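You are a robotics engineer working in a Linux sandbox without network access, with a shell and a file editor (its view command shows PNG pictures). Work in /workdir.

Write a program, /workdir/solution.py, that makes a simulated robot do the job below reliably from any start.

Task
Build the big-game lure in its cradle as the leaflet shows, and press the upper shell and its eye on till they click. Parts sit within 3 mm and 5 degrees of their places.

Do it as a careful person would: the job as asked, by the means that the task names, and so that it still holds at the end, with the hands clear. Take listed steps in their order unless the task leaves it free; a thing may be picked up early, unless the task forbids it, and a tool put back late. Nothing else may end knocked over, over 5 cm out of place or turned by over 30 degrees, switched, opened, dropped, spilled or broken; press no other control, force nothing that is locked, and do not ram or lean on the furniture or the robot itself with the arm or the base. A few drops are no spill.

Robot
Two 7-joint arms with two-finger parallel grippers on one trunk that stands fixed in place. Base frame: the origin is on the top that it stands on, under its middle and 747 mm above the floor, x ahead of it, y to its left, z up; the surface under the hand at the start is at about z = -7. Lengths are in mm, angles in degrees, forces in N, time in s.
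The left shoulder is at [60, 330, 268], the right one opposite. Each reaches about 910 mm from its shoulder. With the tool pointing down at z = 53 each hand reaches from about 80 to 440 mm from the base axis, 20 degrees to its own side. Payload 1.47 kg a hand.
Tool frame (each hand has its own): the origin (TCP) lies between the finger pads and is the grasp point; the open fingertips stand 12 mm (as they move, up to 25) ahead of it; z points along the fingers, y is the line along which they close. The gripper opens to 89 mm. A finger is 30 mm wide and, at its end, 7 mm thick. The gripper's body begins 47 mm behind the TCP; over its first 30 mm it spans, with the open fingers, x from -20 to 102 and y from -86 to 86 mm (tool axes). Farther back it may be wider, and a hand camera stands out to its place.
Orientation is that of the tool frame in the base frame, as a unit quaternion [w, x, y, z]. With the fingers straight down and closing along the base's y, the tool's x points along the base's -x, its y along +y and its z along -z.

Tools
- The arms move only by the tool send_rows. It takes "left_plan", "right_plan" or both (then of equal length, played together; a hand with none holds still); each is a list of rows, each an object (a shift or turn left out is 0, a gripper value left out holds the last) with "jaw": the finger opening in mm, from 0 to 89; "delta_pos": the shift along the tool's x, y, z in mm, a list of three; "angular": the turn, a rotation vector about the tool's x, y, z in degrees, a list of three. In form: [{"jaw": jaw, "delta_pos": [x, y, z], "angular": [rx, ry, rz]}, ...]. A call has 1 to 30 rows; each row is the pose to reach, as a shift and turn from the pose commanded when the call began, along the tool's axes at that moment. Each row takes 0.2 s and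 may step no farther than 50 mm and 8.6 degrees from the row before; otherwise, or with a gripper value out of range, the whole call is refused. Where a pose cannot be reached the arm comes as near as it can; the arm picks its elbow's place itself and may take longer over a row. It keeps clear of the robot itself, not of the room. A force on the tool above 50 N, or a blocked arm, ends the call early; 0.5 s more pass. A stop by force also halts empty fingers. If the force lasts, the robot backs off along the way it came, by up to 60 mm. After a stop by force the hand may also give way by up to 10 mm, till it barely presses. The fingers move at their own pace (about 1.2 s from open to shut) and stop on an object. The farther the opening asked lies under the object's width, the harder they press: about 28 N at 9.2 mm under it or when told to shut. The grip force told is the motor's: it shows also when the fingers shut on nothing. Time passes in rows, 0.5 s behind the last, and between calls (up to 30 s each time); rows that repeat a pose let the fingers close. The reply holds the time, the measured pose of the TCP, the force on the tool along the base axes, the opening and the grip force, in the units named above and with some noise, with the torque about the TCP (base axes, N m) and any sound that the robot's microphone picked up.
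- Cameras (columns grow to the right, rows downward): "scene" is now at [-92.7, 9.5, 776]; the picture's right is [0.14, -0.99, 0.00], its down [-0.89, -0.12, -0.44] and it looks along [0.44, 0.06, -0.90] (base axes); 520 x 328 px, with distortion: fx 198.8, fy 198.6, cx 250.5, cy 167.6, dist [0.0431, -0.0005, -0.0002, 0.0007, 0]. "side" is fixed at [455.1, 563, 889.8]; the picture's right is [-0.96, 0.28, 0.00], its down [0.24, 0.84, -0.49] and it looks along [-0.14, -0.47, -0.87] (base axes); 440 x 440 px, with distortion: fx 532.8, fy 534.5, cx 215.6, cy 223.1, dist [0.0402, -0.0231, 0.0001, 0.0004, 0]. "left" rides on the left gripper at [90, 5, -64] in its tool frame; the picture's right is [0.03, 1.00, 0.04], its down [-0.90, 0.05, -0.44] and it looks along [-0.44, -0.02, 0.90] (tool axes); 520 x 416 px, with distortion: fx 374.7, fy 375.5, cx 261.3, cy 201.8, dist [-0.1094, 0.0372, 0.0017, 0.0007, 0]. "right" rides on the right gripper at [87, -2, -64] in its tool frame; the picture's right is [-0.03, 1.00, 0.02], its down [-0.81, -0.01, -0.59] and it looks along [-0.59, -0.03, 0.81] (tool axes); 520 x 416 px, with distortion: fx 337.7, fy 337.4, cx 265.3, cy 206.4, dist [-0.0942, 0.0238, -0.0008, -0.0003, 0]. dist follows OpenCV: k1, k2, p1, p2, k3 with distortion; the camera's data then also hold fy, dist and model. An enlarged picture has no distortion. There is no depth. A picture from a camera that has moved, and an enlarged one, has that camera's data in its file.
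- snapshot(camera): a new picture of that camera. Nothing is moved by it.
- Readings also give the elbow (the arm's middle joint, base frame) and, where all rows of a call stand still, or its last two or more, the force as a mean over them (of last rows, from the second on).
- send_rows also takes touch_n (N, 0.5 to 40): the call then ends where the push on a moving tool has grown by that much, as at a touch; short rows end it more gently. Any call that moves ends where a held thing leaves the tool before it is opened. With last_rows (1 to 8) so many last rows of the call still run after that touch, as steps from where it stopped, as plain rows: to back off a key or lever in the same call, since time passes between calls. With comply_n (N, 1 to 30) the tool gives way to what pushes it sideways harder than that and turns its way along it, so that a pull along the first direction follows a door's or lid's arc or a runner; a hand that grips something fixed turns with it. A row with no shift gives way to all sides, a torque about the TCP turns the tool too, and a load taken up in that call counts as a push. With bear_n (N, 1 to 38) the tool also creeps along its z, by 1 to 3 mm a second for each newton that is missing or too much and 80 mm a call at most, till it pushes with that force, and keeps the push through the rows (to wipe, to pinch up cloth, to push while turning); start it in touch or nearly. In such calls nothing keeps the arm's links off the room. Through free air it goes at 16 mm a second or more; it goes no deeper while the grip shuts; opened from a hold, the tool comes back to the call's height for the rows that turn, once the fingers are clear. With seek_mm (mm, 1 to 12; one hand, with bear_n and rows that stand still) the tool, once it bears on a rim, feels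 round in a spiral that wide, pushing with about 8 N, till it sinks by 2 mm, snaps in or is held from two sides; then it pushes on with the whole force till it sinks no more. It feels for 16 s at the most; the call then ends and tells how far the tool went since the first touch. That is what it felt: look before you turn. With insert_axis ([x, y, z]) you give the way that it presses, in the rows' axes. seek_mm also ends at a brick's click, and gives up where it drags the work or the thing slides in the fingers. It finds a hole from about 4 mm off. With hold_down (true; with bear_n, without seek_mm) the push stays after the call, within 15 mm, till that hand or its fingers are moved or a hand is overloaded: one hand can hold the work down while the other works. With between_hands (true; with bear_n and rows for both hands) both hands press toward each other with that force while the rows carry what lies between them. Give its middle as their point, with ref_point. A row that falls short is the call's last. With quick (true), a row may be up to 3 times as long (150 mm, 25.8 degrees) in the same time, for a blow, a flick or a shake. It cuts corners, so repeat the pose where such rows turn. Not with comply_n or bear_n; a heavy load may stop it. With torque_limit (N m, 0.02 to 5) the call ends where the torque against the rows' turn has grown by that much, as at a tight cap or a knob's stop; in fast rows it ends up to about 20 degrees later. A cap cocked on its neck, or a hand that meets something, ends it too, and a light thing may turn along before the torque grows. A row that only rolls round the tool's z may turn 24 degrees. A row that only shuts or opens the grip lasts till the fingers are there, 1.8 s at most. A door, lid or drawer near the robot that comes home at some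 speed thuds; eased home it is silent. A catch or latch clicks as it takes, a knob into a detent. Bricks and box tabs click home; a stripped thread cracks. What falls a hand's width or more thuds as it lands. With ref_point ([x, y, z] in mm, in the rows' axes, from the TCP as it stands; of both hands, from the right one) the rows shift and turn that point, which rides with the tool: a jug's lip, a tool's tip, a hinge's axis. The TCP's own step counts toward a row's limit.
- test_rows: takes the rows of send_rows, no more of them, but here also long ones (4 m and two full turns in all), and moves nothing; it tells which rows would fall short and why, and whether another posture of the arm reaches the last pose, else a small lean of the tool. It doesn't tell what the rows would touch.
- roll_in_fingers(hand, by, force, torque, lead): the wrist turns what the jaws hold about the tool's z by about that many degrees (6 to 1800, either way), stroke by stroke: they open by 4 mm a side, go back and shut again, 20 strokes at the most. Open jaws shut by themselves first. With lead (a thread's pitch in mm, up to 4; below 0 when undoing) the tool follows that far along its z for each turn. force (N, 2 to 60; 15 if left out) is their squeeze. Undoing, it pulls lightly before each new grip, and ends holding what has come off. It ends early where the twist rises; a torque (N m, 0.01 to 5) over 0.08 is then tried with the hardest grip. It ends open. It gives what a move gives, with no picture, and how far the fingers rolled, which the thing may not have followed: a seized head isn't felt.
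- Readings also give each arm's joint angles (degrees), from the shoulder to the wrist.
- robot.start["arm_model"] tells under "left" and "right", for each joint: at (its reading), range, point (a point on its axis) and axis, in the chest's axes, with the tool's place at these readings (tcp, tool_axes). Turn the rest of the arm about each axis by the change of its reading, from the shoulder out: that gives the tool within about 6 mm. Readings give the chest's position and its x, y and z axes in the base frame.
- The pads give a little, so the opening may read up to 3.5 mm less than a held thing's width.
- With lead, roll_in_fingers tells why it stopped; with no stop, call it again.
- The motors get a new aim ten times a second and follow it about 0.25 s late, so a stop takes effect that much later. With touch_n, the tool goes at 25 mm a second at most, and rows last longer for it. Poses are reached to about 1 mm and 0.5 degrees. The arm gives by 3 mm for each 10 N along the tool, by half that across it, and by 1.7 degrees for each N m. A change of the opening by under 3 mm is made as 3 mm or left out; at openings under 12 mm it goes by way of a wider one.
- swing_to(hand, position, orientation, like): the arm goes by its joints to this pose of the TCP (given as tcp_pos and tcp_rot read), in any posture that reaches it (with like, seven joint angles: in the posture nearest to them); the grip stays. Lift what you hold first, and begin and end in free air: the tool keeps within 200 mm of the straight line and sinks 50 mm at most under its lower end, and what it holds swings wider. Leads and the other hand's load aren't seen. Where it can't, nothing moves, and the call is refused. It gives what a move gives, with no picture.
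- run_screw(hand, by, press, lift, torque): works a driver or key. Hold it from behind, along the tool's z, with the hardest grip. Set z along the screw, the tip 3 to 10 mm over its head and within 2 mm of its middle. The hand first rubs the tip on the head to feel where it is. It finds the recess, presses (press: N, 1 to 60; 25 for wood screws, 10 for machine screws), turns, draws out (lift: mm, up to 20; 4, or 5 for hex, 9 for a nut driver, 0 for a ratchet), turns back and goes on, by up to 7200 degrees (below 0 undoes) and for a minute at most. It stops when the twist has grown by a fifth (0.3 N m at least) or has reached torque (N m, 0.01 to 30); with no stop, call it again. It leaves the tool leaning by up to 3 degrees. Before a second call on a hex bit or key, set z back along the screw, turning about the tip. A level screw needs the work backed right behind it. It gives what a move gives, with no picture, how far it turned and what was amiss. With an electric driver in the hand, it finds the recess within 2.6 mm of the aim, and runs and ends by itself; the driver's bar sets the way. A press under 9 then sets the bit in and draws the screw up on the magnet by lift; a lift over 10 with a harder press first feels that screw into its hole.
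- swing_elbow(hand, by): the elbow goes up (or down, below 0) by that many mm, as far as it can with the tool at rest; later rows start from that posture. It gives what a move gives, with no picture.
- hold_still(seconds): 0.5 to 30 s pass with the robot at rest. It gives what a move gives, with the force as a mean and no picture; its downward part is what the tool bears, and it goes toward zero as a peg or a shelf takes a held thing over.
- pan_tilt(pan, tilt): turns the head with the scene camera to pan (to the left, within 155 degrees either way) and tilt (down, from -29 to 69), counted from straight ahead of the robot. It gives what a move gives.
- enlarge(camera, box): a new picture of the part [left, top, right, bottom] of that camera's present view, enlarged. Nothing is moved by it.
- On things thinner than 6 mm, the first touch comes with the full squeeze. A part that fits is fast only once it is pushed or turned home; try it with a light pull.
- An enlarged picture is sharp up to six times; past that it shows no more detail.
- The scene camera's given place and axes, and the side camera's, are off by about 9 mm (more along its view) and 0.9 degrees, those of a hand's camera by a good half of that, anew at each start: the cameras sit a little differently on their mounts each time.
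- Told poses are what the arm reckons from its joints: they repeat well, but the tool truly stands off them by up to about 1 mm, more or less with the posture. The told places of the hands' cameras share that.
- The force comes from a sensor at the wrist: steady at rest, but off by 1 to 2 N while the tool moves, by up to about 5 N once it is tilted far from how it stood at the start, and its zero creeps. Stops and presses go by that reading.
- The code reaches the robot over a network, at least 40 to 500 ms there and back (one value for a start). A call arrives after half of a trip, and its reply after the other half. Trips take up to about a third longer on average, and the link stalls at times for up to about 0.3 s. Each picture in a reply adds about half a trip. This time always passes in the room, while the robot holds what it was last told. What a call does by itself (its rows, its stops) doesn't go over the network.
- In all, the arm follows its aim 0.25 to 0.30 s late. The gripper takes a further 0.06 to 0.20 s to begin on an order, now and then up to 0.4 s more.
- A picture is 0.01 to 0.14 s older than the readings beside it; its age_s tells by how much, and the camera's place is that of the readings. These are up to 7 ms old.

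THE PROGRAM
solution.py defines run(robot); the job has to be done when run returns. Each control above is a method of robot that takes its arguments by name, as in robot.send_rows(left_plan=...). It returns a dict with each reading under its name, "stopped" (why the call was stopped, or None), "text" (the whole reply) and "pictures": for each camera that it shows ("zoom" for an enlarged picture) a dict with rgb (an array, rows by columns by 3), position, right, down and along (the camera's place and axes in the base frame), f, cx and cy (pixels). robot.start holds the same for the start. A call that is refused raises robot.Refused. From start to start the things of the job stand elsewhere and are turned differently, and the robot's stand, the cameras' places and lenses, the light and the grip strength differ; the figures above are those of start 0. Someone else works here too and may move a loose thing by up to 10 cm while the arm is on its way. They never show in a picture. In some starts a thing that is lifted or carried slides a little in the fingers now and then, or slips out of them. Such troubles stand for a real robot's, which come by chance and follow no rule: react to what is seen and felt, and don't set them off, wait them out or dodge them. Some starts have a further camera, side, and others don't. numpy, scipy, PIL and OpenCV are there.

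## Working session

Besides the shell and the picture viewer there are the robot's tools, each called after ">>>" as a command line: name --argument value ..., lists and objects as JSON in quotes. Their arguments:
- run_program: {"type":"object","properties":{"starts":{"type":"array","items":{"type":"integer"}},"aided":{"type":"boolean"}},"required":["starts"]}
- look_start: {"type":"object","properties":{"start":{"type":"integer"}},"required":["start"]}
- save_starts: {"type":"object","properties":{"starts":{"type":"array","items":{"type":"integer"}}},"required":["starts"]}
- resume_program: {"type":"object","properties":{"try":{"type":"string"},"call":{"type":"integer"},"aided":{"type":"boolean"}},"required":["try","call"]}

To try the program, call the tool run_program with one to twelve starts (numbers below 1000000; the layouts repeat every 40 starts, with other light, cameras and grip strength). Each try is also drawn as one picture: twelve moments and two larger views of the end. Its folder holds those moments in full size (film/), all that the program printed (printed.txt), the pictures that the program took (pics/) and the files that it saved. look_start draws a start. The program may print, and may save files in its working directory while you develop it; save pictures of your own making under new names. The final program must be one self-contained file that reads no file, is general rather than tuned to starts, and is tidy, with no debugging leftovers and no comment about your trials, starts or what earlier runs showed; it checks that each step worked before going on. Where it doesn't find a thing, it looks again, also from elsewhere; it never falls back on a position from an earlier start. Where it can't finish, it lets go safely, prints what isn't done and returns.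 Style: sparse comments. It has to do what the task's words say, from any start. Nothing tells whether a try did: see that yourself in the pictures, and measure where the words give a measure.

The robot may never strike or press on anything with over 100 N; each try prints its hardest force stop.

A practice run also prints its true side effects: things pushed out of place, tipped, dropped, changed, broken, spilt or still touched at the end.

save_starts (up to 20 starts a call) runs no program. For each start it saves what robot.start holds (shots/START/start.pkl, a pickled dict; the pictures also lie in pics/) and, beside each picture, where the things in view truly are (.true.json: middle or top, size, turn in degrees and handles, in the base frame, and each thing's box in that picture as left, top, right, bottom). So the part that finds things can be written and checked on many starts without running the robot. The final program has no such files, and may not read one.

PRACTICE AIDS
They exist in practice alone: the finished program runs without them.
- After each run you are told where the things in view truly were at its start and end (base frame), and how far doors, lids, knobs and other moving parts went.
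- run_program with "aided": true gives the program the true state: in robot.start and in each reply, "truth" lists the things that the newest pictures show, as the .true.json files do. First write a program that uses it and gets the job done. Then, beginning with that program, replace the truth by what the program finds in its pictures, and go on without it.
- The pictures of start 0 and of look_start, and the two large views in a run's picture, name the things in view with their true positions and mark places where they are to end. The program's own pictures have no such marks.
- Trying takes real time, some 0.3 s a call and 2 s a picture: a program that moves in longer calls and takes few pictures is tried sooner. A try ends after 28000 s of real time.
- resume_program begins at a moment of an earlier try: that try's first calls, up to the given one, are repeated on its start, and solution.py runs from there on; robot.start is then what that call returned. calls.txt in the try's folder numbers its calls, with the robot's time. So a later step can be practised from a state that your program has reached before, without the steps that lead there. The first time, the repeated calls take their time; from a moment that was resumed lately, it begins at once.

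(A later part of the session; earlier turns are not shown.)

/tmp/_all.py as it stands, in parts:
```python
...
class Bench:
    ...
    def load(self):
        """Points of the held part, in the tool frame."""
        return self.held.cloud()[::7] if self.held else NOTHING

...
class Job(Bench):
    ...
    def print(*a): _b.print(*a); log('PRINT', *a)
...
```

```bash
cd /workdir && cat src/c_arm.py src/d_1room.py src/d_2grips.py src/dev.py
```

```text
# ---------------------------------------------------------------- arms

class Trouble(Exception):
    """A step did not work."""


FINGER_TINT = (1.05, 1.0, 0.85)
Posture = namedtuple("Posture", "elbow wrist twist bend roll")


def enlarged(robot, camera, lens, pose, points, tiles):
    """Pictures, tiles by tiles, that cover the points as far as the camera at this pose sees them."""
    height, width = lens["rgb"].shape[:2]
    size = np.array([width, height], float)
    local = apply(inv(pose), points)
    local = np.c_[np.clip(local[:, :2] / np.maximum(local[:, 2:], 1), -1.3, 1.3), np.ones(len(local))]
    matrix = np.array([[lens["f"], 0, lens["cx"]], [0, lens.get("fy", lens["f"]), lens["cy"]], [0, 0, 1]])
    pixels = cv2.projectPoints(local, np.zeros(3), np.zeros(3), matrix, lens.get("dist"))[0][:, 0]
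    low, high = np.clip(pixels.min(0), 0, size), np.clip(pixels.max(0), 0, size)
    tile = size * np.clip(((high - low) / size).max() / (0.92 * tiles + 0.08), 1 / 6, 1)
    counts = np.maximum(np.ceil(((high - low) / tile - 0.08) / 0.92 - 0.01), 1).astype(int)
    pictures = []
    for cell in product(*map(range, counts)):
        middle = np.clip((low + high) / 2 + (cell - (counts - 1) / 2) * 0.92 * tile, tile / 2, size - tile / 2)
        box = np.r_[middle - tile / 2, middle + tile / 2].round(2).tolist()
        pictures.append(robot.enlarge(camera=camera, box=box)["pictures"]["zoom"])
    return pictures


class Arm:
    def __init__(self, robot, side):
        self.robot, self.side = robot, side
        model = robot.start["arm_model"][side]
        self.shoulder = np.add(robot.start["chest position"], model["point"][0])
        self.sense = np.sign(model["axis"][0][2])
        self.note(robot.start)
        self.lens = robot.start["pictures"].get(side) or robot.snapshot(camera=side)["pictures"][side]
        self.mount = inv(self.pose) @ camera_pose(self.lens)
        self.mount_error = np.eye(4)
        pads = grid((-8, 0, 8), (-self.opening / 2, self.opening / 2), (-10, -5, 0, 5))
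        grey = np.median(View([self.lens]).colours(apply(self.pose, pads)), axis=0) / FINGER_TINT + 1
        self.balance = np.clip(grey[1] / grey, 0.8, 1.25)

    def note(self, reply):
        w, x, y, z = reply[self.side + "_tcp_rot"]
        self.pose = shift(*reply[self.side + "_tcp_pos"])
        self.pose[:3, :3] = Rotation.from_quat([x, y, z, w]).as_matrix()
        self.joints = np.array(reply[self.side + "_joint angles"], float)
        self.elbow = np.array(reply[self.side + "_elbow"], float)
        self.opening = reply[self.side + "_opening"]
        self.force = np.array(reply[self.side + "_ft_force"], float)
        log(reply=reply)
        return reply

    def bearing(self, pose):
        return heading(pose[:3, 3] - self.shoulder)

    def posture(self, pose):
        """Elbow and wrist from the shoulder, forearm twist, wrist bend and tool roll, with the elbow up."""
        z = pose[:3, 2]
        flange = pose[:3, 3] - 247 * z - self.shoulder
        forearm = unit(flange * [1, 1, 0])
        for _ in range(4):
            offset = unit(forearm - (forearm @ z) * z)
            wrist = flange - 76 * offset
            span, out = norm(wrist), unit(wrist * [1, 1, 0])
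            slope = (np.arcsin(wrist[2] / span) - np.radians(12.75)
                     - np.arccos(np.clip((span ** 2 + 351 ** 2 - 298 ** 2) / (702 * span), -1, 1)))
            forearm = np.cos(slope) * out + np.sin(slope) * UP
        under = np.sin(slope) * out - np.cos(slope) * UP
        twist = np.degrees(np.arctan2(z[1] * out[0] - z[0] * out[1], z @ under))
        return Posture(wrist - 342.5 * forearm - 77.5 * under, wrist, twist, angle_between(forearm, z),
                       heading(offset @ pose[:3, :2]))

    def strain(self, pose, walls):
        """About 0 for an easy pose; from about 20 on it is likely out of reach or too near a wall."""
        elbow, wrist, twist, bend, roll = self.posture(pose)
        links = np.array([self.shoulder + elbow, self.shoulder + wrist, apply(pose, [0, 0, -247])])
        excess = [(175 - norm(wrist)) / 12, (norm(wrist) - 590) / 12, (25 - bend) / 8, (bend - 115) / 10,
                  (abs(roll) - 150) / 6, (abs(twist) - 100) / 20, (100 + (links @ walls[:, :3].T + walls[:, 3]).max()) / 8]
        return float((np.maximum(excess, 0) ** 2).sum() + (roll / 250) ** 2)

    def aimed(self, target, distance, yaw, lean):
        """The tool pose whose camera has the target in the middle of its picture."""
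        tool = facing_down(yaw, lean)
        return shift(*(target - apply(tool @ self.mount, [0, 0, distance]))) @ tool

    def rows(self, start, poses, jaw=None):
        rows, spin = [], np.zeros(3)
        for pose in poses:
            step = inv(start) @ pose
            short = rotvec(step)
            spin = min(short, short - 360 * unit(short), key=lambda way: norm(way - spin))
            rows.append({"delta_pos": step[:3, 3].tolist(), "angular": spin.tolist()})
            if jaw is not None:
                rows[-1]["jaw"] = float(np.clip(jaw, 0, 89))
        return {self.side + "_plan": rows}

    def can_follow(self, poses):
        try:
            text = self.robot.test_rows(**self.rows(self.pose, poses))["text"]
            log('TEST', len(poses), text[:200], when="fall short" in text)
            return "fall short" not in text
        except self.robot.Refused:
            log('REFUSED test')
            return False

    def follow(self, poses, step=40.0, jaw=None, **options):
        """Moves straight from pose to pose, by at most step a row. Only a touch that was asked for may stop it."""
        start, dense = self.pose, []
        for a, b in zip([start] + poses, poses):
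            travel, spin = b[:3, 3] - a[:3, 3], rotvec(inv(a) @ b)
            count = int(max(norm(travel) / step, norm(spin) / 8.3)) + 1
            dense += [shift(*(travel * k / count)) @ a @ turn(*(spin * k / count)) for k in range(1, count + 1)]
        dense.append(dense[-1])
        for first in range(0, len(dense), 21):
            part = dense[first:first + 21]
            reply = self.note(self.robot.send_rows(**self.rows(start, part, jaw), **options))
            start = part[-1]
            if reply["stopped"]:
                break
        if not options and (reply["stopped"] or norm((self.pose - poses[-1])[:3, 3]) > 12):
            raise Trouble(f"the {self.side} arm did not arrive ({reply['stopped'] or 'out of reach'})")
        return reply

    def settle(self, pose, tolerance):
        for _ in range(3):
            if norm((self.pose - pose)[:3, 3]) < tolerance or self.follow([pose], 2, touch_n=6)["stopped"]:
                return

    def bear(self, force):
        """Pushes along the fingers with the force and lets up again; tells whether something clicked."""
        reply = self.note(self.robot.send_rows(**self.rows(np.eye(4), [np.eye(4)] * 10), bear_n=force))
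        log('bear', force, self.pose, self.force)
        back = shift(z=-0.3 * norm(self.force) - 4)
        self.note(self.robot.send_rows(**self.rows(np.eye(4), [back, back])))
        return bool(reply.get("heard"))

    def set_jaw(self, opening):
        return self.note(self.robot.send_rows(**self.rows(np.eye(4), [np.eye(4)], opening)))

    def swing(self, pose):
        """Goes to the pose by the joints, into the elbow-up posture; tells whether it could."""
        x, y, z, w = Rotation.from_matrix(pose[:3, :3]).as_quat().tolist()
        _, wrist, twist, bend, roll = self.posture(pose)
        like = np.array([heading(wrist), -25, 0, 140, twist, bend, -roll])
        like[::2] *= self.sense
        try:
            self.note(self.robot.swing_to(hand=self.side, position=pose[:3, 3].tolist(), orientation=[w, x, y, z],
                                          like=like.tolist()))
        except self.robot.Refused:
            log('swing refused')
            return False
        log('swung', like.round(), self.joints.round(), when=np.abs(like - self.joints)[::2].max() > 25)
        return norm((self.pose - pose)[:3, 3]) < 12

    def elbow_drift(self):
        return abs((self.elbow - self.shoulder) @ unit(np.cross(UP, self.posture(self.pose).wrist)))

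    def look(self, points, tiles=1):
        camera = self.pose @ self.mount @ self.mount_error
        view = View(enlarged(self.robot, self.side, self.lens, camera, points, tiles), self.mount_error, self.balance)
        self.pose = view.tool = view.told @ inv(self.mount)
        view.blockers = [(Solid(grid(*box)), view.tool) for box in finger_boxes(self.opening)]
        return view



# ---------------------------------------------------------------- the room

class Room:
    """The leaflet and the walls, and ways for the hands that keep off them."""
    FRONT = np.array([-0.89, 0, 0.45])
    STAND = Solid(np.r_[grid((-3, 195), (-230, 230), [0]), grid([132], (-230, 230), [270])])

    def __init__(self, view, table):
        self.leaflet = self.find_leaflet(view, table)
        self.walls = self.find_walls(view, table)

    @staticmethod
    def find_leaflet(view, table):
        """Pose of the middle of the leaflet's lower edge, with x pointing behind it."""
        edges = []
        xs, ys = np.arange(-130, 130, 4.0), np.arange(-560, 480, 10.0)
        for yaw in range(-34, 35, 2):
            frame = shift(500, 0, table) @ turn(z=yaw)
            paper = view.colours(apply(frame, grid(xs, ys, [0])))[:, [0, 2]].min(1).reshape(len(xs), len(ys)).clip(0)
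            rise = np.clip(np.log((paper[2:] + 10) / (paper[:-2] + 10)), 0, 0.6)
            score = cv2.blur(rise, (45, 1), borderType=cv2.BORDER_CONSTANT)
            i, j = np.unravel_index(cv2.blur(score, (5, 1)).argmax(), score.shape)
            edges.append((score[i, j], frame @ shift(xs[i + 1], ys[j])))
        return max(edges, key=lambda entry: entry[0])[1]

    @staticmethod
    def find_walls(view, table):
        """Planes along the far and the left edge of the mat, facing out."""
        flat, points = view.plan(np.array([300, 0, table]), 1000, 6.0)
        hue = (flat[..., 1].clip(0) + 5) / (flat[..., 0].clip(0) + 5) * view.frames(points)
        mat = grown(grown(hue > np.percentile(hue[120:-120, 120:-120], 85) / 1.14, -4), 4)
        corners = cv2.boxPoints(cv2.minAreaRect(points[mat][:, :2].astype(np.float32)))
        normals = unit(corners - np.roll(corners, 1, axis=0))
        normals = normals[normals.argmax(0)]
        return np.c_[normals, np.zeros(2), -(corners @ normals.T).max(0)]

    def leaflet_gap(self, pose, load=NOTHING):
        points = apply(inv(self.leaflet) @ pose, np.r_[HAND_CORNERS, load])
        return np.max([points @ self.FRONT, points[:, 2] - 265, np.abs(points[:, 1]) - 225], axis=0).min()

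    def cost(self, arm, pose, load=NOTHING):
        return arm.strain(pose, self.walls) + max(0, (22 - self.leaflet_gap(pose, load)) / 4) ** 2

    def route(self, arm, start, goal, load=NOTHING):
        """Poses from start to goal that keep the wrist in its range and clear of the arm's column and the leaflet."""
        yaws = [tool_yaw(pose) for pose in (start, goal)]
        tilts = [rotvec(inv(facing_down(yaw)) @ pose) for yaw, pose in zip(yaws, (start, goal))]
        first, last = arm.posture(start), arm.posture(goal)
        spin = last.roll - first.roll + heading(last.wrist) - heading(first.wrist)
        if start is arm.pose:
            spin += 360 * round((first.roll + arm.sense * arm.joints[6]) / 360)
        spin += wrap(yaws[1] - yaws[0] - spin)
        floor = min(lowest(start, load), lowest(goal, load))
        radius = min(max(norm((pose[:3, 3] - arm.shoulder)[:2]) for pose in (start, goal)) + abs(spin), 250)
        count = int(np.clip(max(norm((goal - start)[:3, 3]) / 60, abs(spin) / 30), 1, 9))
        poses = []
        for share in np.arange(1, count) / count:
            spot = start[:3, 3] + share * (goal - start)[:3, 3]
            out = (spot - arm.shoulder) * [1, 1, 0]
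            pose = shift(*(spot + unit(out) * max(0, radius - norm(out))))
            pose = pose @ facing_down(yaws[0] + share * spin) @ turn(*(tilts[0] + share * (tilts[1] - tilts[0])))
            pose = shift(z=max(0, floor - lowest(pose, load))) @ pose
            poses.append(shift(*(self.leaflet[:3, :3] @ self.FRONT * max(0, 30 - self.leaflet_gap(pose, load)))) @ pose)
        return poses + [goal]


# ---------------------------------------------------------------- grips

Grip = namedtuple("Grip", "cost tool")
Plan = namedtuple("Plan", "cost arm part grip tool goal")


def grip_width(kind, scale):
    widths = {"lower shell": 55.5, "upper shell": 55.5, "lip": 2.76, "eye": 14.4}
    return scale * (widths.get(kind) or 2 * CYLINDERS[kind][0])


def pinch(x, z, yaw, lean, offset, width):
    """Tool pose in a part's frame, with the fingers' lowest corner at height z and their tips offset from x."""
    corner = 15.5 * abs(np.sin(np.radians(lean)))
    return shift(x, 0, z + corner) @ turn(z=yaw) @ shift(offset) @ facing_down(0, lean) @ shift(z=-tip_reach(width))


def upright_grips(kind, scale):
    """Ways to hold a part so that it can be set down or into its place."""
    leans, offsets = (0, -10, 10, -20, 20, -30, 30, 45), [0]
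    if "shell" in kind:
        heights = (-11, -8, -5.5) if kind == "lower shell" else (1.5, 3.5, 5.5)
        spots = [(abs(x - 15) / 12 + k, x * scale, z, yaw)
                 for x in (15, 0, 30, -15, -30) for k, z in enumerate(heights) for yaw in (0, 180)]
        leans = (0, -10, 10, -20, 20, 30, 42)
    elif kind == "lip":
        spots = [(abs(x - 28) / 8, x * scale, 2.5, yaw) for x in (22, 28, 36, 44) for yaw in (0, 180)]
    else:
        yaws = range(-180, 180, 15) if kind == "hanger" else [0]
        spots = [(abs(yaw) / 180 + (abs(yaw) > 95), 0, 0.5 if kind == "eye" else 2 - SHELL_FLOOR * scale, yaw) for yaw in yaws]
        offsets = (0, -6, 6, -11, 11)
    grips = []
    for (cost, x, z, yaw), lean, offset in product(spots, leans, offsets):
        short = max(0, 15.5 * abs(np.sin(np.radians(lean))) - offset * np.tan(np.radians(lean)))
        if kind == "lower shell":
            z = max(z - short, 1.5 - SHELL_HEIGHT * scale)
        if len(offsets) == 1 or short < 3 and abs(offset) < 14 * np.cos(np.radians(lean)):
            grips.append(Grip(cost + max(lean / 10, -lean / 7) + abs(offset) / 8, pinch(x, z, yaw, lean, offset, grip_width(kind, scale))))
    return grips


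def righting_grips(kind, scale):
    """Ways to hold a cylinder that lies with its x axis down so that a quarter turn stands it up."""
    radius = CYLINDERS[kind][0] * scale
    grips = []
    for slant, yaw in ((30, 180), (35, 180), (40, 180), (45, 180), (55, 0), (60, 0)):
        tips = radius - 1 - 15.5 * np.cos(np.radians(slant))
        grips.append(Grip(abs(slant - 37) / 8, pinch(tips, 1.5, yaw, -slant if yaw else slant, 0, 2 * radius)))
    return grips


def likenesses(part):
    """Poses of the part that are as good as its own."""
    if part.kind in CYLINDERS and part.lying:
        poses = []
        for axis in (part.pose[:3, 2], -part.pose[:3, 2]):
            pose, across = shift(*part.centre), unit(np.cross(UP, axis))
            pose[:3, :3] = np.c_[np.cross(across, axis), across, axis]
            poses.append(pose @ shift(*-part.shape.centre))
        return poses
    return round_about(part.pose) if part.kind in ROUND else [part.pose]


def round_about(pose, step=10):
    return [pose @ turn(z=yaw) for yaw in range(0, 360, step)]

import pickle as _pk, time as _time, builtins as _b, os as _os, zlib as _z
np.set_printoptions(suppress=True, precision=2, linewidth=200)
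DUMP, SEEN, _T = [], [], [0.0]
OFFLINE = 'OFFLINE' in globals()
_LOG = None if OFFLINE else open('log.txt', 'w')
def P(pose): return '[%.2f %.2f %.2f|%.1f %.1f %.1f]' % (*pose[:3, 3], *Rotation.from_matrix(pose[:3, :3]).as_euler('xyz', degrees=True))
def log(*a, when=True, reply=None, seen=None, view=None, **kw):
    if reply is not None:
        _T[0] = reply['t']
        extra = {k: v for k, v in reply.items() if v is not None and not k.startswith(('left', 'right', 'chest', 'head')) and not k.startswith(('stops so', 'stopped in', 'hardest')) and k not in ('t', 'text', 'pictures', 'truth', 'arm_model')}
        if 'as much as was asked' in str(extra.get('stopped')): extra = {k: v for k, v in extra.items() if not k.startswith('stopped')}
        if not extra: return
        a = ('REPLY', extra)
    if seen is not None:
        if seen[0]: seen[0].merit, seen[0].contrast, seen[0].colour = seen[1], seen[2:], np.ones(3); SEEN.append(seen[0])
        return
    if view is not None:
        if OFFLINE: return
        DUMP.append(dict(tag=a[0], t=_T[0], jpg=cv2.imencode('.jpg', np.clip(view.rgb[..., ::-1] + 0.5, 0, 255).astype(np.uint8), [1, 97, cv2.IMWRITE_JPEG_SAMPLING_FACTOR, cv2.IMWRITE_JPEG_SAMPLING_FACTOR_444])[1],
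                     state={k: v for k, v in view.__dict__.items() if k not in ('rgb', 'blockers')}, blockers=[(s.corners, p) for s, p in view.blockers],
                     **{k: [(p.kind, p.pose) for p in v] if k == 'parts' else v for k, v in kw.items()}))
        a = ('  view', len(DUMP) - 1) + a
    if when:
        _b.print('%.0f' % _T[0], *[P(x) if getattr(x, 'shape', 0) == (4, 4) else '%.2f' % x if isinstance(x, (float, np.floating)) else x for x in a], file=_LOG, flush=True)
def T(robot, name): return [t for t in robot.start['truth'] if name in t['name']]
if not OFFLINE:
    _run = run
    def print(*a): _b.print(*a); log('PRINT', *a)
    CALLS = []
    class _Rec:
        def __init__(s, r): s._r, s._last = r, r.start
        def __getattr__(s, n):
            f = getattr(s._r, n)
            if n not in ('send_rows', 'swing_to', 'swing_elbow', 'test_rows'): return f
            def g(**k):
                c = dict(name=n, args=k, before={a: b for a, b in s._last.items() if a.startswith(('left', 'right', 't')) and a not in ('text', 'truth')}); CALLS.append(c)
                try: r = f(**k)
                except s._r.Refused as e: c['refused'] = str(e); raise
                c['after'] = {a: b for a, b in r.items() if a not in ('pictures', 'truth')}
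                if n != 'test_rows': s._last = r
                return r
            return g
    def run(robot):
        try: _run(_Rec(robot))
        finally: _pk.dump(DUMP, open('dump.pkl', 'wb')); _pk.dump((robot.start['arm_model'], robot.start['chest position'], CALLS), open('calls.pkl', 'wb'))
```

```bash
cd /workdir && sed -n 1,300p src/d_3job.py
```

```text
# ---------------------------------------------------------------- the job

Step = namedtuple("Step", "name kind place entry")
# entry: how far above its place a part first meets what guides it
STEPS = ([Step("lower shell", "lower shell", np.eye(4), 10.0)]
         + [Step(f"{kind} at {x} mm", kind, shift(x, y, SHELL_FLOOR) @ turn(z=yaw), 8.2 if kind == "hanger" else 10.2)
            for kind, x, y, yaw in SOCKETS]
         + [Step("lip", "lip", LIP_SLOT @ shift(-8.3), 13.6), Step("upper shell", "upper shell", np.eye(4), 13.6),
            Step("eye", "eye", shift(*STUD, SHELL_HEIGHT), 4.0)])
SNAP_ON = ("upper shell", "eye")
FREE_SPOTS = [(x, -54) for x in (-110, -70, -25, 115)] + [(x, 38) for x in (-110, -70, 110)]
CARRY_HEIGHT = 76.0


def around(centre, radius):
    return circle(radius, *centre, 12)


def rescaled(pose, view, scale):
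    """Where a part of nominal size would look as one of that scale does at the pose."""
    return shift(*((pose[:3, 3] - view.eye) * (1 / scale - 1))) @ pose


def levelled(pose):
    return shift(*pose[:3, 3]) @ turn(z=heading(pose[:3, 0]))


class Bench:
    """What is known of the work place, and the arms' moves and looks in it. One arm works at a time."""

    def __init__(self, robot):
        self.robot = robot
        self.left, self.right = self.arms = Arm(robot, "left"), Arm(robot, "right")
        self.arm = self.room = self.cradle = self.lure = self.held = None
        self.scale, self.shapes, self.table = 1.0, make_shapes(1.0), -5.0
        self.loose, self.built, self.ground, self.tables = [], [], NOTHING, {}

    # what stands where

    def place_of(self, step):
        return shift(*((self.scale - 1) * step.place[:3, 3])) @ step.place

    def part(self, kind, pose):
        return Part(kind, self.shapes[kind], pose)

    def fixed_parts(self):
        built = [self.part(step.kind, self.lure @ self.place_of(step)) for step in self.built]
        return [self.part("cradle", self.cradle)] + built

    def load(self):
        """Points of the held part, in the tool frame."""
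        return self.held.cloud()[::7] if self.held else NOTHING

    def raised(self, pose, load=NOTHING):
        return shift(z=max(0, self.table + CARRY_HEIGHT - lowest(pose, load))) @ pose

    # moving

    def park(self, arm):
        pose = shift(z=max(0, 315 - arm.pose[2, 3])) @ shift(*arm.pose[:3, 3]) @ facing_down(tool_yaw(arm.pose))
        out = (pose[:3, 3] - arm.shoulder) * [1, 1, 0]
        pose[:3, 3] += unit(out) * (np.clip(norm(out), 270, 500) - norm(out))
        pose[0, 3] = min(pose[0, 3], 380)
        bearing = 0.0 if arm is self.left else -25.0
        if self.room:
            self.move(pose)
            away = arm.bearing(self.cradle) + (70 if arm is self.left else -85)
            bearing = max(bearing, away) if arm is self.left else min(bearing, away)
        else:
            arm.follow([pose])
        pose = shift(*arm.shoulder[:2]) @ turn(z=bearing) @ shift(250, 0, 295) @ facing_down(0)
        if not arm.swing(pose):
            arm.follow([pose])

    def arm_for(self, spot):
        return min(self.arms, key=lambda arm: norm(arm.shoulder[:2] - spot[:2]) - 60 * (arm is self.arm))

    def use(self, arm):
        if self.arm not in (None, arm):
            self.park(self.arm)
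        self.arm = arm
        if arm in self.tables:
            lift = shift(z=self.tables[arm] - self.table)
            self.table, self.cradle, self.lure = self.tables[arm], lift @ self.cradle, lift @ self.lure

    def straighten(self, drift):
        arm = self.arm
        if arm.elbow_drift() > drift and self.room.cost(arm, arm.pose, self.load()) < 3:
            arm.swing(arm.pose)

    def try_move(self, goal, jaw=None):
        route = self.room.route(self.arm, self.arm.pose, goal, self.load())
        possible = self.arm.can_follow(route)
        if possible:
            self.arm.follow(route, 25 if self.held else 40, jaw)
        return possible

    def move(self, goal, jaw=None):
        if not self.try_move(goal, jaw):
            self.straighten(10)
            if not self.try_move(goal, jaw):
                raise Trouble(f"the {self.arm.side} arm finds no way")

    def touch(self, spot, yaws=None):
        """Sets the shut fingertips on the spot; gives the height at which they meet it."""
        arm = self.arm
        yaws = yaws or [tool_yaw(arm.pose) + yaw for yaw in (0, 30, -30, 60, -60, 120, -120)]
        tool = min((shift(*spot) @ shift(z=tip_reach(0)) @ facing_down(yaw) for yaw in yaws),
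                   key=lambda pose: round(max(self.room.cost(arm, pose), self.room.cost(arm, self.raised(pose)))))
        self.move(self.raised(tool), 0)
        arm.set_jaw(0)
        if not arm.follow([shift(z=10) @ tool], 5, touch_n=6)["stopped"]:
            arm.settle(shift(z=8) @ tool, 0.5)
            if arm.follow([shift(z=-7) @ tool], 1.2, touch_n=4)["stopped"]:
                return arm.pose[2, 3] - tip_reach(0)
        raise Trouble("the fingertips did not meet the work where it was seen")

    # looking

    def look(self, points, tiles=1):
        view = self.arm.look(points, tiles)
        view.blockers.append((Room.STAND, self.room.leaflet))
        return view

    def look_from(self, points, distance, yaws, lean=0.0, tiles=1):
        """Goes to a pose that has the camera about at that distance, lean and one of the yaws, and looks."""
        options = []
        for yaw, more_yaw, more_lean, farther in product(yaws, (0, -20, 20, -50, 50), (0, -12, 12, 24), (0, -30, 50)):
            pose = self.arm.aimed(points.mean(0), distance + farther, yaw + more_yaw, lean + more_lean)
            pose = self.raised(pose, self.load())
            liking = abs(more_yaw) / 15 + abs(more_lean) / 10 + abs(farther) / 40
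            options.append((liking + self.room.cost(self.arm, pose, self.load()), pose))
        options.sort(key=lambda option: option[0])
        for _, pose in options[:4] + options[4:60:7]:
            if self.try_move(pose, None if self.held or distance < 185 else 89):
                self.straighten(70)
                return self.look(points, tiles)
        raise Trouble(f"the {self.arm.side} arm finds no place to look from")

    def scene_view(self, points):
        lens = self.robot.snapshot(camera="scene")["pictures"]["scene"]
        return View(enlarged(self.robot, "scene", lens, camera_pose(lens), points, 2))

    def find_cradle(self):
        shape = self.shapes["cradle"]
        for pan, y in ((0, 0), (-20, -250), (20, 250)):
            self.robot.pan_tilt(pan=pan, tilt=60)
            view = self.scene_view(grid((40, 640), (y - 450, y + 420), [0]))
            middle, poses = shift(250, y - 50, self.table + CRADLE_HEIGHT), []
            for size in (0.93, 0.965, 1, 1.035, 1.07):
                turned = [rescaled(middle, view, size) @ turn(z=yaw) for yaw in range(0, 360, 2)]
                poses += match(shape, turned, view, 240, 2.2, keep=2)
            pose, share = best_fit(shape, poses, [view], [20, 20, 20, 0.7, 0.7, 3], reaches=(8, 6, 4, 3, 2, 1.5))
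            log('scene', share, view=view)
            if share > 0.6:
                self.cradle = shift(*view.on_level(pose[:3, 3] - view.eye, middle[2, 3])) @ turn(z=heading(pose[:3, 0]))
                self.room = Room(self.scene_view(around([300, 0, 0], 1100)), self.table)
                log('room', self.room.leaflet, self.room.walls.ravel())
                return
        raise Trouble("the cradle is not to be seen")

    def calibrate(self, arm):
        """Finds the hand camera's true place, the cradle and the lure's size from several views of the cradle."""
        self.use(arm)
        shape, sightings, first = self.shapes["cradle"], [], self.cradle
        scale_sigma = 0.001 if self.tables else 0.05
        for roll, lean, distance in ((0, 5, 280), (60, -12, 200), (135, 20, 400), (115, -10, 200), (-70, 30, 190),
                                     (-130, -5, 330), (-30, 0, 240), (30, 20, 350), (90, 5, 260), (-90, 5, 230)):
            try:
                view = self.look_from(apply(self.cradle, grid((-135, 135), (-50, 50), [0])), distance,
                                      [arm.bearing(self.cradle) + roll], lean)
            except Trouble:
                continue
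            poses = [rescaled(self.cradle, view, size) @ turn(z=yaw)
                     for size in (1, 0.94, 0.97, 1.03, 1.06) for yaw in (-2, -1, 0, 1, 2)]
            pose, share = best_fit(shape, match(shape, poses, view, 45, 1.2), [view], [10, 10, 10, 0.7, 0.7, 3],
                                   reaches=(4, 3, 2, 1.2, 0.8, 0.6))
            log('cal', roll, share, when=share < 0.85)
            if share > 0.55:
                sightings.append((view, pose))
                _, self.cradle, _, slack = solve_mount(shape, sightings, scale_sigma)
            if share <= 0.55 or slack > 1.5:
                self.find_work()
                sightings = []
            if len(sightings) == 6:
                break
        if len(sightings) < 4:
            raise Trouble(f"the {arm.side} camera's views of the cradle disagree")
        log('seen', self.cradle, slack)
        error, self.cradle, size, slack = solve_mount(shape, sightings, scale_sigma, self.touch(self.cradle[:3, 3]))
        log('calibrated', error, self.cradle, 270 * size * self.scale, slack)
        if not self.tables and norm((self.cradle - first)[:2, 3]) < 40:
            self.room.leaflet = shift(*(self.cradle - first)[:3, 3]) @ self.room.leaflet
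        arm.follow([self.raised(arm.pose)])
        arm.mount_error = error
        self.scale *= size
        self.shapes = make_shapes(self.scale)
        self.table = self.tables[arm] = self.cradle[2, 3] - CRADLE_HEIGHT * self.scale
        self.lure = self.cradle @ shift(z=SHELL_HEIGHT * self.scale)

    def topmost(self):
        """The cradle or shell that the next part goes onto."""
        return [part for part in self.fixed_parts() if part.shape.radius > 60][-1]

    def shift_work(self, pose):
        change = pose @ inv(self.topmost().pose)
        if not self.built or norm((change @ self.cradle - self.cradle)[:3, 3]) > 4:
            self.cradle = change @ self.cradle
        if self.lure is not None:
            self.lure = change @ self.lure

    def find_work(self):
        """Looks for the cradle with what is built in it, which is not where it was."""
        top = self.topmost()
        for roll in (0, 70, -70):
            view = self.look_from(around(top.centre, 230), 380, [self.arm.bearing(top.pose) + roll], 10, 2)
            held = [self.part(self.held.kind, view.tool @ self.held.pose)] if self.held else []
            poses = [found for size in ((1,) if self.tables else (1, 0.94, 0.97, 1.03, 1.06)) for found in match(
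                top.shape, round_about(rescaled(top.pose, view, size), 2), view, 160, 1.8, keep=2)]
            pose, share = best_fit(top.shape, poses, [view], [10, 10, 5, 0.3, 0.3, 3], reaches=(4, 3, 2, 1, 0.6),
                                   blockers=solids_of(held, True))
            log('find_work', share, view=view)
            if share > 0.55:
                spot = view.on_level(pose[:3, 3] - view.eye, top.pose[2, 3])
                return self.shift_work(shift(*spot) @ turn(z=heading(pose[:3, 0])))
        raise Trouble(f"the {top.kind} is not to be seen")

    def sight_work(self, view, others=()):
        """Corrects the lure's pose by the view; tells whether it was there."""
        top = self.topmost()
        inside = [part for part in self.fixed_parts() if part.shape.radius < 60 and top.kind == "lower shell"]
        blockers = solids_of([*inside, *others], True)
        poses = [top.pose] + match(top.shape, [top.pose @ turn(z=yaw) for yaw in (0, -1, 1)], view, 6, 0.7, 1, blockers)
        pose, share = best_fit(top.shape, poses, [view], [2, 2, 1, 0.2, 0.2, 1], blockers=blockers)
        log('work', share, inv(top.pose) @ pose, view=view, parts=[top, *inside, *others], scale=self.scale)
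        if share > 0.5:
            self.shift_work(levelled(pose))
        return share > 0.5

    def survey(self, spot, yaw):
        """Brings the list of loose parts up to date around the spot."""
        self.use(self.arm_for(spot))
        view = self.look_from(around([*spot, self.table], 260), 380, [yaw], tiles=3)
        for part in list(self.loose):
            blockers = solids_of([other for other in self.loose if other is not part])
            if view.shows(part.cloud()[::9], blockers).mean() > 0.8 and relocate(part, [view], blockers)[1] < 0.4:
                self.loose.remove(part)
        log('survey', spot, yaw, view=view, scale=self.scale, table=self.table, side=self.arm.side, leaflet=self.room.leaflet)
        return view

    def lacking(self, kinds):
        todo = [step.kind for step in STEPS[len(self.built):]]
        return [kind for kind in kinds if todo.count(kind) > sum(part.kind == kind for part in self.loose)]

    def search(self, kinds, near=None, looks=12):
        """Looks, from one place after another, till the parts of these kinds that are still needed are found."""
        x, y = self.cradle[:2, 3]
        side = 1 if "shell" in kinds[0] else -1
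        beside = (x + 10, y + 275 * side)
        spots = [(beside, 0), (beside, 75), (beside, -75), ((x, y), 0), ((x + 100, y + 380 * side), 0),
                 ((x - 70, y + 400 * side), 0), ((x - 70, y), 60), ((x, y - 275 * side), 0), ((x + 130, y + 150 * side), 0)]
        if near is not None:
            spots = [(near[:2], 0), spots[0], (near[:2], 90), (near[:2], -90)] + spots[1:]
        for count, (spot, yaw) in enumerate(spots[:looks]):
            if not self.lacking(kinds) or count > 1 and len(kinds) == 1 and any(p.kind in kinds for p in self.loose):
                return
            try:
                view = self.survey(np.array(spot), yaw)
            except Trouble:
                continue
            if side == 1:
                found = [find_shell(kind, self.shapes[kind], view, self.table + 7) for kind in self.lacking(kinds)]
                self.loose += [part for part, share in found if share > 0.6]
            else:
                self.loose += find_fittings(self.shapes, view, self.table + 6, self.loose + self.fixed_parts())
            ground = raised_ground(view, self.table, self.loose)
            self.ground = np.r_[self.ground[~view.shows(self.ground)], ground]
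            log('loose', [(p.kind[:3] + 'L' * p.lying.item(), *p.centre.round().astype(int).tolist()) for p in self.loose])


class Job(Bench):
    # planning

    def obstacles(self, part):
        """Points of the other parts, and of the surfaces that the fingertips may come close to."""
        slab = grid(np.arange(-135, 136, 5), np.arange(-71, 55, 5), (0, -7, -14)) * self.scale
        fixed = self.fixed_parts()
        others = [other for other in self.loose if other is not part] + [p for p in fixed if "shell" not in p.kind]
        surfaces = [self.ground, apply(self.cradle, slab)] + [p.cloud() for p in fixed if "shell" in p.kind]
        return np.concatenate([other.cloud() for other in others]), np.concatenate(surfaces)

    def gap(self, pose, opening, obstacles):
        things, surfaces = (hand_gap(pose, opening, points) for points in obstacles)
        table = apply(pose, np.concatenate([grid(*box) for box in hand_boxes(opening)]))[:, 2].min() - self.table
        return min(things, surfaces + 3.5, table + 3.5)

    def pose_cost(self, arm, pose, width, obstacles, load):
        gap = self.gap(pose, width + 6, obstacles)
```

```bash
cd /workdir && sed -n 301,560p src/d_3job.py; cat off/ik1.py; cat off/lib.py
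```

```text
        reach = max(self.room.cost(arm, pose), self.room.cost(arm, self.raised(pose, load)))
        return reach + min(max(0, (5 - gap) / 1.2) ** 2, 100) + 30 * (gap < 0)

    def plans(self, arms, parts, step, near=None):
        """Ways to bring one of the parts to its place, or to stand it up first; the easiest come first."""
        options, ready, width = [], [], grip_width(step.kind, self.scale)
        obstacles = {part: self.obstacles(part) for part in parts}
        for arm, part in product(arms, parts):
            for grip in (righting_grips if part.lying else upright_grips)(step.kind, self.scale):
                options.append((grip.cost + 20 * (arm is not self.arm_for(part.centre)), arm, part, grip.tool))
        for floor, arm, part, grip in sorted(options, key=lambda option: option[0]):
            while ready and ready[0].cost <= floor + 1:
                yield ready.pop(0)
            goals = likenesses(self.part(step.kind, self.lure @ self.place_of(step)))
            if part.lying:
                goals = [goal for spot in FREE_SPOTS for goal in round_about(self.cradle @ shift(*np.multiply(spot, self.scale)), 30)]
            load = apply(inv(grip), part.shape.cloud[::7])
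            there, here = ([points[norm(points[:, :2] - spot[:2]) < radius] for points in obstacles[part]]
                           for spot, radius in ((goals[0][:3, 3], 400 if part.lying else 130), (part.centre, 170)))
            put, goal = min(((self.pose_cost(arm, goal @ grip, width, there, load), goal) for goal in goals), key=lambda entry: entry[0])
            picks = [(self.pose_cost(arm, pose @ grip, width, here, load)
                      + (0 if near is None else min(3, norm(rotvec(inv(near) @ pose @ grip)) / 12)), pose) for pose in likenesses(part)]
            for k in range(min(3, len(picks))):
                cost, pose = min(picks[k * len(picks) // min(3, len(picks)):][:max(1, len(picks) // 3)], key=lambda entry: entry[0])
                ready.append(Plan(floor + cost + put, arm, part, grip, pose @ grip, goal))
            ready.sort(key=lambda plan: plan.cost)
        yield from ready

    def choose(self, arms, parts, step, near=None):
        for plan in islice(self.plans(arms, parts, step, near), 24):
            if plan.cost > 70:
                log('plan cost', plan.cost)
                break
            self.use(plan.arm)
            load = apply(inv(plan.grip), plan.part.shape.cloud[::7])
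            above, across = self.raised(plan.tool, load), self.raised(plan.goal @ plan.grip, load)
            way = self.room.route(plan.arm, plan.arm.pose, above) + [plan.tool, above]
            if plan.arm.can_follow(way + self.room.route(plan.arm, above, across, load) + [plan.goal @ plan.grip]):
                log('plan', step.name, plan.arm.side, plan.cost, 'tool', plan.tool, 'grip', plan.grip, 'put', plan.goal @ plan.grip)
                return plan, above
        raise Trouble(f"no way to take the {step.kind}")

    def widest_opening(self, pose, part):
        width, obstacles = grip_width(part.kind, self.scale), self.obstacles(part)
        least = min(4.0, self.gap(pose, width + 6, obstacles) - 0.3)
        return next(width + more for more in (16, 12, 9, 6) if self.gap(pose, width + more, obstacles) >= least)

    # taking

    def examine(self, part, views):
        """Measures the part and its neighbours in close views."""
        near = [other for other in self.loose + self.fixed_parts()[1:] if other is not part
                and norm(other.centre - part.centre) < 40 + part.shape.radius + other.shape.radius]
        pose, share = relocate(part, views, solids_of(near))
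        log('examine', part.kind, share, pose, 'moved', apply(pose, part.shape.centre) - part.centre, 'foot', apply(pose, part.shape.cloud)[:, 2].min() - self.table, view=views[-1], parts=[part, *near], scale=self.scale)
        if share < 0.5:
            self.loose.remove(part)
            raise Trouble(f"the {part.kind} is not where it was", part.centre)
        part.pose = pose
        for other in near:
            if other in self.loose and len(views) > 1 and other.shape.radius < 60:
                pose, share = relocate(other, views, solids_of([part] + [rest for rest in near if rest is not other]))
                if share > 0.6:
                    other.pose = pose

    def take(self, step):
        """Grips a part for the step and lifts it."""
        parts = [part for part in self.loose if part.kind == step.kind]
        if not parts:
            raise Trouble(f"no {step.kind} is to be seen")
        plan, above = self.choose(self.arms, parts, step)
        arm, part, large = plan.arm, plan.part, "shell" in step.kind
        radius, tiles = (125, 2) if large else (part.shape.radius + 28, 1)
        yaws = [tool_yaw(above) + side * 80 for side in (-1, 1)]
        aside = self.look_from(around(part.centre, radius), 260 if large else 180, yaws, tiles=tiles)
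        self.examine(part, [aside])
        for _ in range(3):
            self.move(above, self.widest_opening(plan.tool, part))
            self.examine(part, [aside, self.look(around(part.centre, radius), tiles)])
            plan, above = self.choose([arm], [part], step, plan.tool)
            if norm(rotvec(inv(arm.pose) @ above)) < 25:
                break
        opening = self.widest_opening(plan.tool, part)
        way_in = shift(*(32 * unit(UP - plan.tool[2, 1] * plan.tool[:3, 1]))) @ plan.tool
        self.move(above, opening)
        arm.follow([way_in])
        if arm.follow([plan.tool], 3, touch_n=6)["stopped"] and norm((arm.pose - plan.tool)[:3, 3]) > 3:
            self.loose.remove(part)
            raise Trouble(f"the fingers met something above the {part.kind}", part.centre)
        arm.settle(plan.tool, 0.5)
        arm.set_jaw(0)
        width = grip_width(part.kind, self.scale)
        self.loose.remove(part)
        log('gripped', arm.opening, width, 'from', opening, 'off', inv(plan.tool) @ arm.pose, arm.force)
        if not width - 5.5 < arm.opening < width + 3:
            arm.set_jaw(opening)
            raise Trouble(f"the fingers missed the {part.kind}", part.centre)
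        self.held = self.part(part.kind, inv(arm.pose) @ plan.tool @ inv(plan.grip))
        self.held.pose[1, 3] = inv(plan.grip)[1, 3]
        self.taken = arm.pose, opening
        arm.follow([way_in, above], 12)
        return plan

    # putting

    def sight_held(self, view):
        """Corrects the held part's pose in the hand by the view."""
        held = self.held
        pose, axes = view.tool @ held.pose, view.tool[:3, :3]
        sight = unit(apply(pose, held.shape.centre) - view.eye)
        slides = [np.zeros(3)] + [(found - pose)[:3, 3] for found in match(held.shape, [pose], view, 10, 0.5)]
        poses = [shift(*(slide - (slide @ sight) * sight)) @ pose for slide in slides]
        depth = 2 if held.shape.radius > 60 else 0.15
        found, share = best_fit(held.shape, poses, [view], [2, 1, depth, 1.5, 1.5, 1.5], axes=np.c_[np.cross(axes[:, 1], sight), axes[:, 1], sight])
        log('held', share, axes.T @ (apply(found, held.shape.centre) - apply(pose, held.shape.centre)), axes.T @ rotvec(found @ inv(pose)), 'open', self.arm.opening)
        if share < 0.4:
            log('lost', view=view, parts=[self.part(held.kind, pose)], scale=self.scale)
            raise Trouble(f"the {held.kind} is not in the hand as it should be", pose[:3, 3])
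        held.pose = inv(view.tool) @ found
        return self.part(held.kind, found)

    def sight(self, place):
        """Looks at the held part and its place together; tells whether the place was seen."""
        reach = self.held.shape.radius + 4
        points = np.r_[apply(self.arm.pose, around(self.held.centre, reach)), around((self.lure @ place)[:3, 3], reach + 25)]
        view = self.look(points, 2 if reach > 60 else 1)
        return self.sight_work(view, [self.sight_held(view)])

    def tool_for(self, place):
        return self.lure @ place @ inv(self.held.pose)

    def hover(self, place):
        """Carries the held part over its place, a shell beside it since it would hide it."""
        for _ in range(3):
            above = self.raised(self.tool_for(place), self.load())
            poses = [above @ shift(y=y) for y in ((-65, 65) if "shell" in self.held.kind else [0])]
            poses.sort(key=lambda pose: self.room.cost(self.arm, pose, self.load()) + norm((pose - self.arm.pose)[:3, 3]) / 200)
            if not any(self.try_move(pose) for pose in poses):
                self.move(poses[0])
            if self.sight(place):
                return
            self.find_work()
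        raise Trouble("the lure is not where it was")

    def lower(self, tool):
        """Lowers the hand to a little under the pose, till it touches; gives the height that is left."""
        reply = self.arm.follow([shift(z=-4) @ tool], 1.5, touch_n=5)
        log('lowered', bool(reply['stopped']), inv(tool) @ self.arm.pose, self.arm.force)
        return self.arm.pose[2, 3] - tool[2, 3]

    def release(self, opening=None):
        part = self.part(self.held.kind, self.arm.pose @ self.held.pose)
        self.arm.set_jaw(opening or self.widest_opening(self.arm.pose, part))
        self.held = None
        self.arm.follow([shift(z=18) @ self.arm.pose, shift(z=18) @ self.raised(self.arm.pose)], 10)
        return part

    def slide_held(self, drop):
        """Moves the held part's pose along the camera's line of sight, so that it lies lower by about drop."""
        arm = self.arm
        sight = unit(self.held.centre - (arm.mount @ arm.mount_error)[:3, 3])
        self.held.pose = shift(*(sight * np.clip(drop / max(-arm.pose[2, :3] @ sight, 0.6), -3, 5))) @ self.held.pose

    def insert(self, step, goal):
        arm, place, entry = self.arm, inv(self.lure) @ goal, step.entry * self.scale
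        self.hover(place)
        self.move(self.raised(self.tool_for(place), self.load()))
        for attempt, miss in enumerate(((0, 0), (0, 0), (1.2, 0), (-1.2, 0), (0, 0.8), (0, -0.8), (2.4, 0), (-2.4, 0))):
            arm.follow([shift(z=entry + 6) @ self.tool_for(place)], 5, **({} if attempt else {"touch_n": 6}))
            if "shell" not in step.kind:
                self.sight(place)
            tool = self.tool_for(place)
            tool = shift(*(facing_down(tool_yaw(tool))[:3, :2] @ miss)) @ tool
            arm.settle(shift(z=entry + 3) @ tool, 0.25)
            left = self.lower(tool)
            if left < (3.0 if step.kind in SNAP_ON else 1.8):
                return self.release()
            if attempt == 0 and abs(left - entry) < 4 and "shell" not in step.kind:
                self.slide_held(left - entry)
        raise Trouble(f"the {step.name} does not go in")

    def stand_up(self, goal):
        tool = goal @ inv(self.held.pose)
        self.move(self.raised(tool, self.load()))
        self.sight_held(self.look(apply(self.arm.pose, around(self.held.centre, 30))))
        tool = goal @ inv(self.held.pose)
        self.arm.follow([shift(z=6) @ tool], 5, touch_n=6)
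        self.lower(tool)
        self.loose.append(self.release())

    def press(self, step):
        arm = self.arm
        top = (*STUD, 24.4) if step.kind == "eye" else (0, 2, SHELL_HEIGHT)
        spot = apply(self.lure, np.multiply(top, self.scale))
        log('touched', self.touch(spot) - spot[2])
        arm.bear(38)
        log('touched', self.touch(spot) - spot[2])
        arm.follow([shift(z=25) @ self.raised(arm.pose)], 10)

    def check(self, step):
        """Raises Trouble unless the part is seen to sit in its place."""
        part = self.part(step.kind, self.lure @ self.place_of(step))
        large = "shell" in step.kind
        points = around(part.centre, part.shape.radius + 25)
        view = self.look_from(points, 260, [heading(self.lure[:3, 0]) + 90 * k for k in (-1, 1)], tiles=2) if large else self.look(points)
        if not large:
            self.sight_work(view, [part])
        want = self.lure @ self.place_of(step)
        pose, share = fit(part.shape, want, [view], [2, 2, 2, 1, 1, 1] if large else [0.1, 0.1, 2, 0.2, 0.2, 3], (3, 2, 1.5, 1, 0.6, 0.4), blockers=() if large else solids_of(self.fixed_parts(), True))
        log('CHECK', step.name, share, inv(want) @ pose, view=view, parts=[part], scale=self.scale)
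        if step.kind == "lower shell":
            self.lure = levelled(pose)

    def build(self):
        for arm in self.arms:
            self.park(arm)
        self.find_cradle()
        self.calibrate(self.right)
        self.search(["weight", "rattle", "hanger", "lip", "eye"], looks=3)
        self.calibrate(self.left)
        self.search(["lower shell", "upper shell"], looks=3)
        for step in STEPS:
            near = None
            for attempt in range(4):
                try:
                    if near is not None or not any(part.kind == step.kind for part in self.loose):
                        self.search([step.kind], near)
                    plan = self.take(step)
                    if plan.part.lying:
                        self.stand_up(plan.goal)
                        continue
                    self.insert(step, plan.goal)
                    if step.kind in SNAP_ON:
                        self.press(step)
                    self.check(step)
                    self.built.append(step)
                    break
                except Trouble as trouble:
                    print('TROUBLE', trouble.args[0])
                    if self.held and 'left the tool' in trouble.args[0]:
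                        self.held, trouble.args = None, (0, self.arm.pose[:3, 3])
                    if self.held or len(trouble.args) < 2:
                        return
                    near = trouble.args[1]
                    self.arm.follow([self.raised(self.arm.pose)], 10)
            else:
                return
        self.use(None)
        print('done')


def run(robot):
    Job(robot).build()
exec(open('/workdir/off/lib.py').read())
def fk(m, chest, q):
    T = shift(*chest); P, A = [], []
    for p, a, q0, qi in zip(m['point'], m['axis'], m['at'], q):
        p = np.array(p); a = unit(np.array(a)); P.append(apply(T, p)); A.append(T[:3, :3] @ a)
        T = T @ nudged(np.eye(4), np.r_[0, 0, 0, a * (qi - q0)], p)
    tool = shift(*m['tcp']); tool[:3, :3] = Rotation.from_matrix(np.array(m['tool_axes']).T).as_matrix()
    return T @ tool, np.array(P), np.array(A)
def jac(T, P, A): return np.r_[np.cross(A, T[:3, 3] - P).T / 1000, A.T]
def cases(pat):
    for f in sorted(glob.glob(f'/workdir/runs/{pat}*/calls.pkl')):
        M, chest, C = pickle.load(open(f, 'rb'))
        for c in C:
            if c['name'] != 'send_rows' or 'after' not in c or c['after']['stopped'] or len(c['args']) > 1: continue
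            key = list(c['args'])[0]; side = key[:-5]
            yield M[side], chest, side, c['args'][key], np.array(c['before'][side + '_joint angles']), np.array(c['after'][side + '_joint angles']), c
def sim(m, chest, rows, q, sub=2):
    T0 = fk(m, chest, q)[0]; q = q.copy()
    for r in rows:
        G = T0 @ shift(*r['delta_pos']) @ turn(*r['angular'])
        for _ in range(sub):
            T, P, A = fk(m, chest, q); e = np.r_[(G - T)[:3, 3] / 1000, np.radians(rotvec(G @ inv(T)))]
            q += np.degrees(np.linalg.pinv(jac(T, P, A)) @ e)
    return q
if __name__ == '__main__':
    n = 0
    for m, chest, side, rows, q0, q1, c in cases('012_start5'):
        q = sim(m, chest, rows, q0); T, P, A = fk(m, chest, q1); N = np.linalg.svd(jac(T, P, A))[2][-1]; N *= np.sign(N[2])
        n += 1
        if n < 40: print(side[0], len(rows), q0.round().astype(int), q1.round().astype(int), 'null %.1f' % ((q1 - q) @ N), 'elbow err %.0f' % norm(fk(m, chest, q)[1][3] - P[3]), '%.0f' % norm(P[3] - c['after'][side + '_elbow']))
import sys, pickle, json, glob, time
sys.path.insert(0, '/workdir')
import numpy as np, cv2
from mont import mont
src = ''.join(open(f).read() for f in ['/workdir/src/a_geo.py', '/workdir/src/b_vision.py', '/workdir/src/c_arm.py'] + sorted(glob.glob('/workdir/src/d_*.py')) + ['/workdir/src/dev.py'])
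OFFLINE = True
open('/tmp/_all.py', 'w').write(src)
exec(compile(src, '/tmp/_all.py', 'exec'))
np.set_printoptions(suppress=True, precision=2, linewidth=200)
def undump(d):
    v = View.__new__(View); v.__dict__.update(d['state']); v.rgb = np.ascontiguousarray((d['rgb'] if 'rgb' in d else cv2.imdecode(d['jpg'], 1)[..., ::-1]).astype(np.float32))
    v.blockers = [(Solid(c), p) for c, p in d['blockers']]
    return v
def load(run):
    return pickle.load(open(glob.glob(f'/workdir/runs/{run}*/dump.pkl')[0], 'rb'))
def bgr(rgb, gain=None):
    if gain is None: gain = 1.0
    return np.ascontiguousarray(np.clip(rgb[..., ::-1] * gain, 0, 255).astype(np.uint8))
def draw(im, view, shape, pose, colour=(0, 0, 255), k=1):
    rows = shape.seen_marks(pose, view)
    for p in view.project(apply(pose, rows[:, :3])):
        cv2.circle(im, tuple(np.round((p * k + (k - 1) / 2) * 16).astype(int)), 10, colour, -1, cv2.LINE_AA, 4)
def truth(start):
    return json.load(open(f'/workdir/shots/{start % 40}/pics/000_scene.true.json'))
```

```bash
cd /workdir && ls runs | tail -20 && nproc && python3 -c "
import pickle,glob,numpy as np
np.set_printoptions(suppress=True,precision=2,linewidth=200)
M,chest,C=pickle.load(open(glob.glob('runs/012_start5*/calls.pkl')[0],'rb'))
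print(chest, M.keys())
for s in ('left','right'):
    for k,v in M[s].items(): print(s,k,np.array(v).round(2).tolist() if not isinstance(v,str) else v)
print(len(C), {n:sum(c['name']==n for c in C) for n in set(c['name'] for c in C)})
c=[c for c in C if c['name']=='swing_to'][2]; print(c['args']); print(c['after']['text'])
c=[c for c in C if c['name']=='test_rows'][2]; print(c['after'])
"; cat off/ik2.py
```

```text
009_start9
010_start10
010_start3
010_start7
011_start10
011_start15
011_start22
011_start3
011_start35
011_start7
012_start0
012_start1
012_start13
012_start16
012_start22
012_start35
012_start5
012_start8
013_start7
014_start25
2
[-0.0, 0.1, 267.9] dict_keys(['left', 'right'])
left at [28.4, 10.66, 13.23, 99.08, -2.55, 70.58, -137.7]
left range [[-175.0, 175.0], [-116.0, 118.0], [-175.0, 175.0], [-3.0, 181.0], [-175.0, 175.0], [-95.0, 178.0], [-175.0, 175.0]]
left point [[60.0, 330.0, 0.0], [60.0, 330.0, 0.0], [107.7, 304.2, 288.0], [146.1, 269.8, 278.5], [406.5, 37.8, 237.5], [406.5, 37.8, 237.5], [462.7, -13.3, 140.5]]
left axis [[0.0, 0.0, -1.0], [0.48, 0.88, 0.0], [-0.16, 0.09, -0.98], [0.66, 0.75, -0.04], [-0.7, 0.63, 0.33], [0.67, 0.74, -0.0], [0.0, -0.0, 1.0]]
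__name__ = 'x'; exec(open('/workdir/off/ik1.py').read())
E = []; Q = []
for m, chest, side, rows, q0, q1, c in cases('012'):
    Q.append(q1)
    if len(rows) < 4: continue
    q = sim(m, chest, rows, q0, 1); T, P, A = fk(m, chest, q1); e = norm(fk(m, chest, q)[1][3] - P[3]); E.append(e)
    if e > 10: print(side[0], len(rows), q0.round().astype(int), q1.round().astype(int), q.round().astype(int), 'elbow err %.0f' % e)
print(len(E), np.percentile(E, [50, 90, 99])); print(np.min(Q, 0), np.max(Q, 0))
import collections, re
cnt = collections.Counter()
for f in sorted(glob.glob('/workdir/runs/012*/calls.pkl')):
    M, chest, C = pickle.load(open(f, 'rb'))
    for c in C:
        if c['name'] == 'test_rows' and 'after' in c:
            t = c['after']['text']; g = re.search(r'\(row \d+: ([^;]*)', t); cnt[g.group(1) if g else t[:60]] += 1
        if 'refused' in c: cnt[c['name'] + c['refused'][:150]] += 1
print(cnt)Traceback (most recent call last):
  File "<string>", line 7, in <module>
    for k,v in M[s].items(): print(s,k,np.array(v).round(2).tolist() if not isinstance(v,str) else v)
                                       ~~~~~~~~~~~~~~~~~^^^
numpy._core._exceptions._UFuncOutputCastingError: Cannot cast ufunc 'multiply' output from dtype('float64') to dtype('bool') with casting rule 'same_kind'
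```

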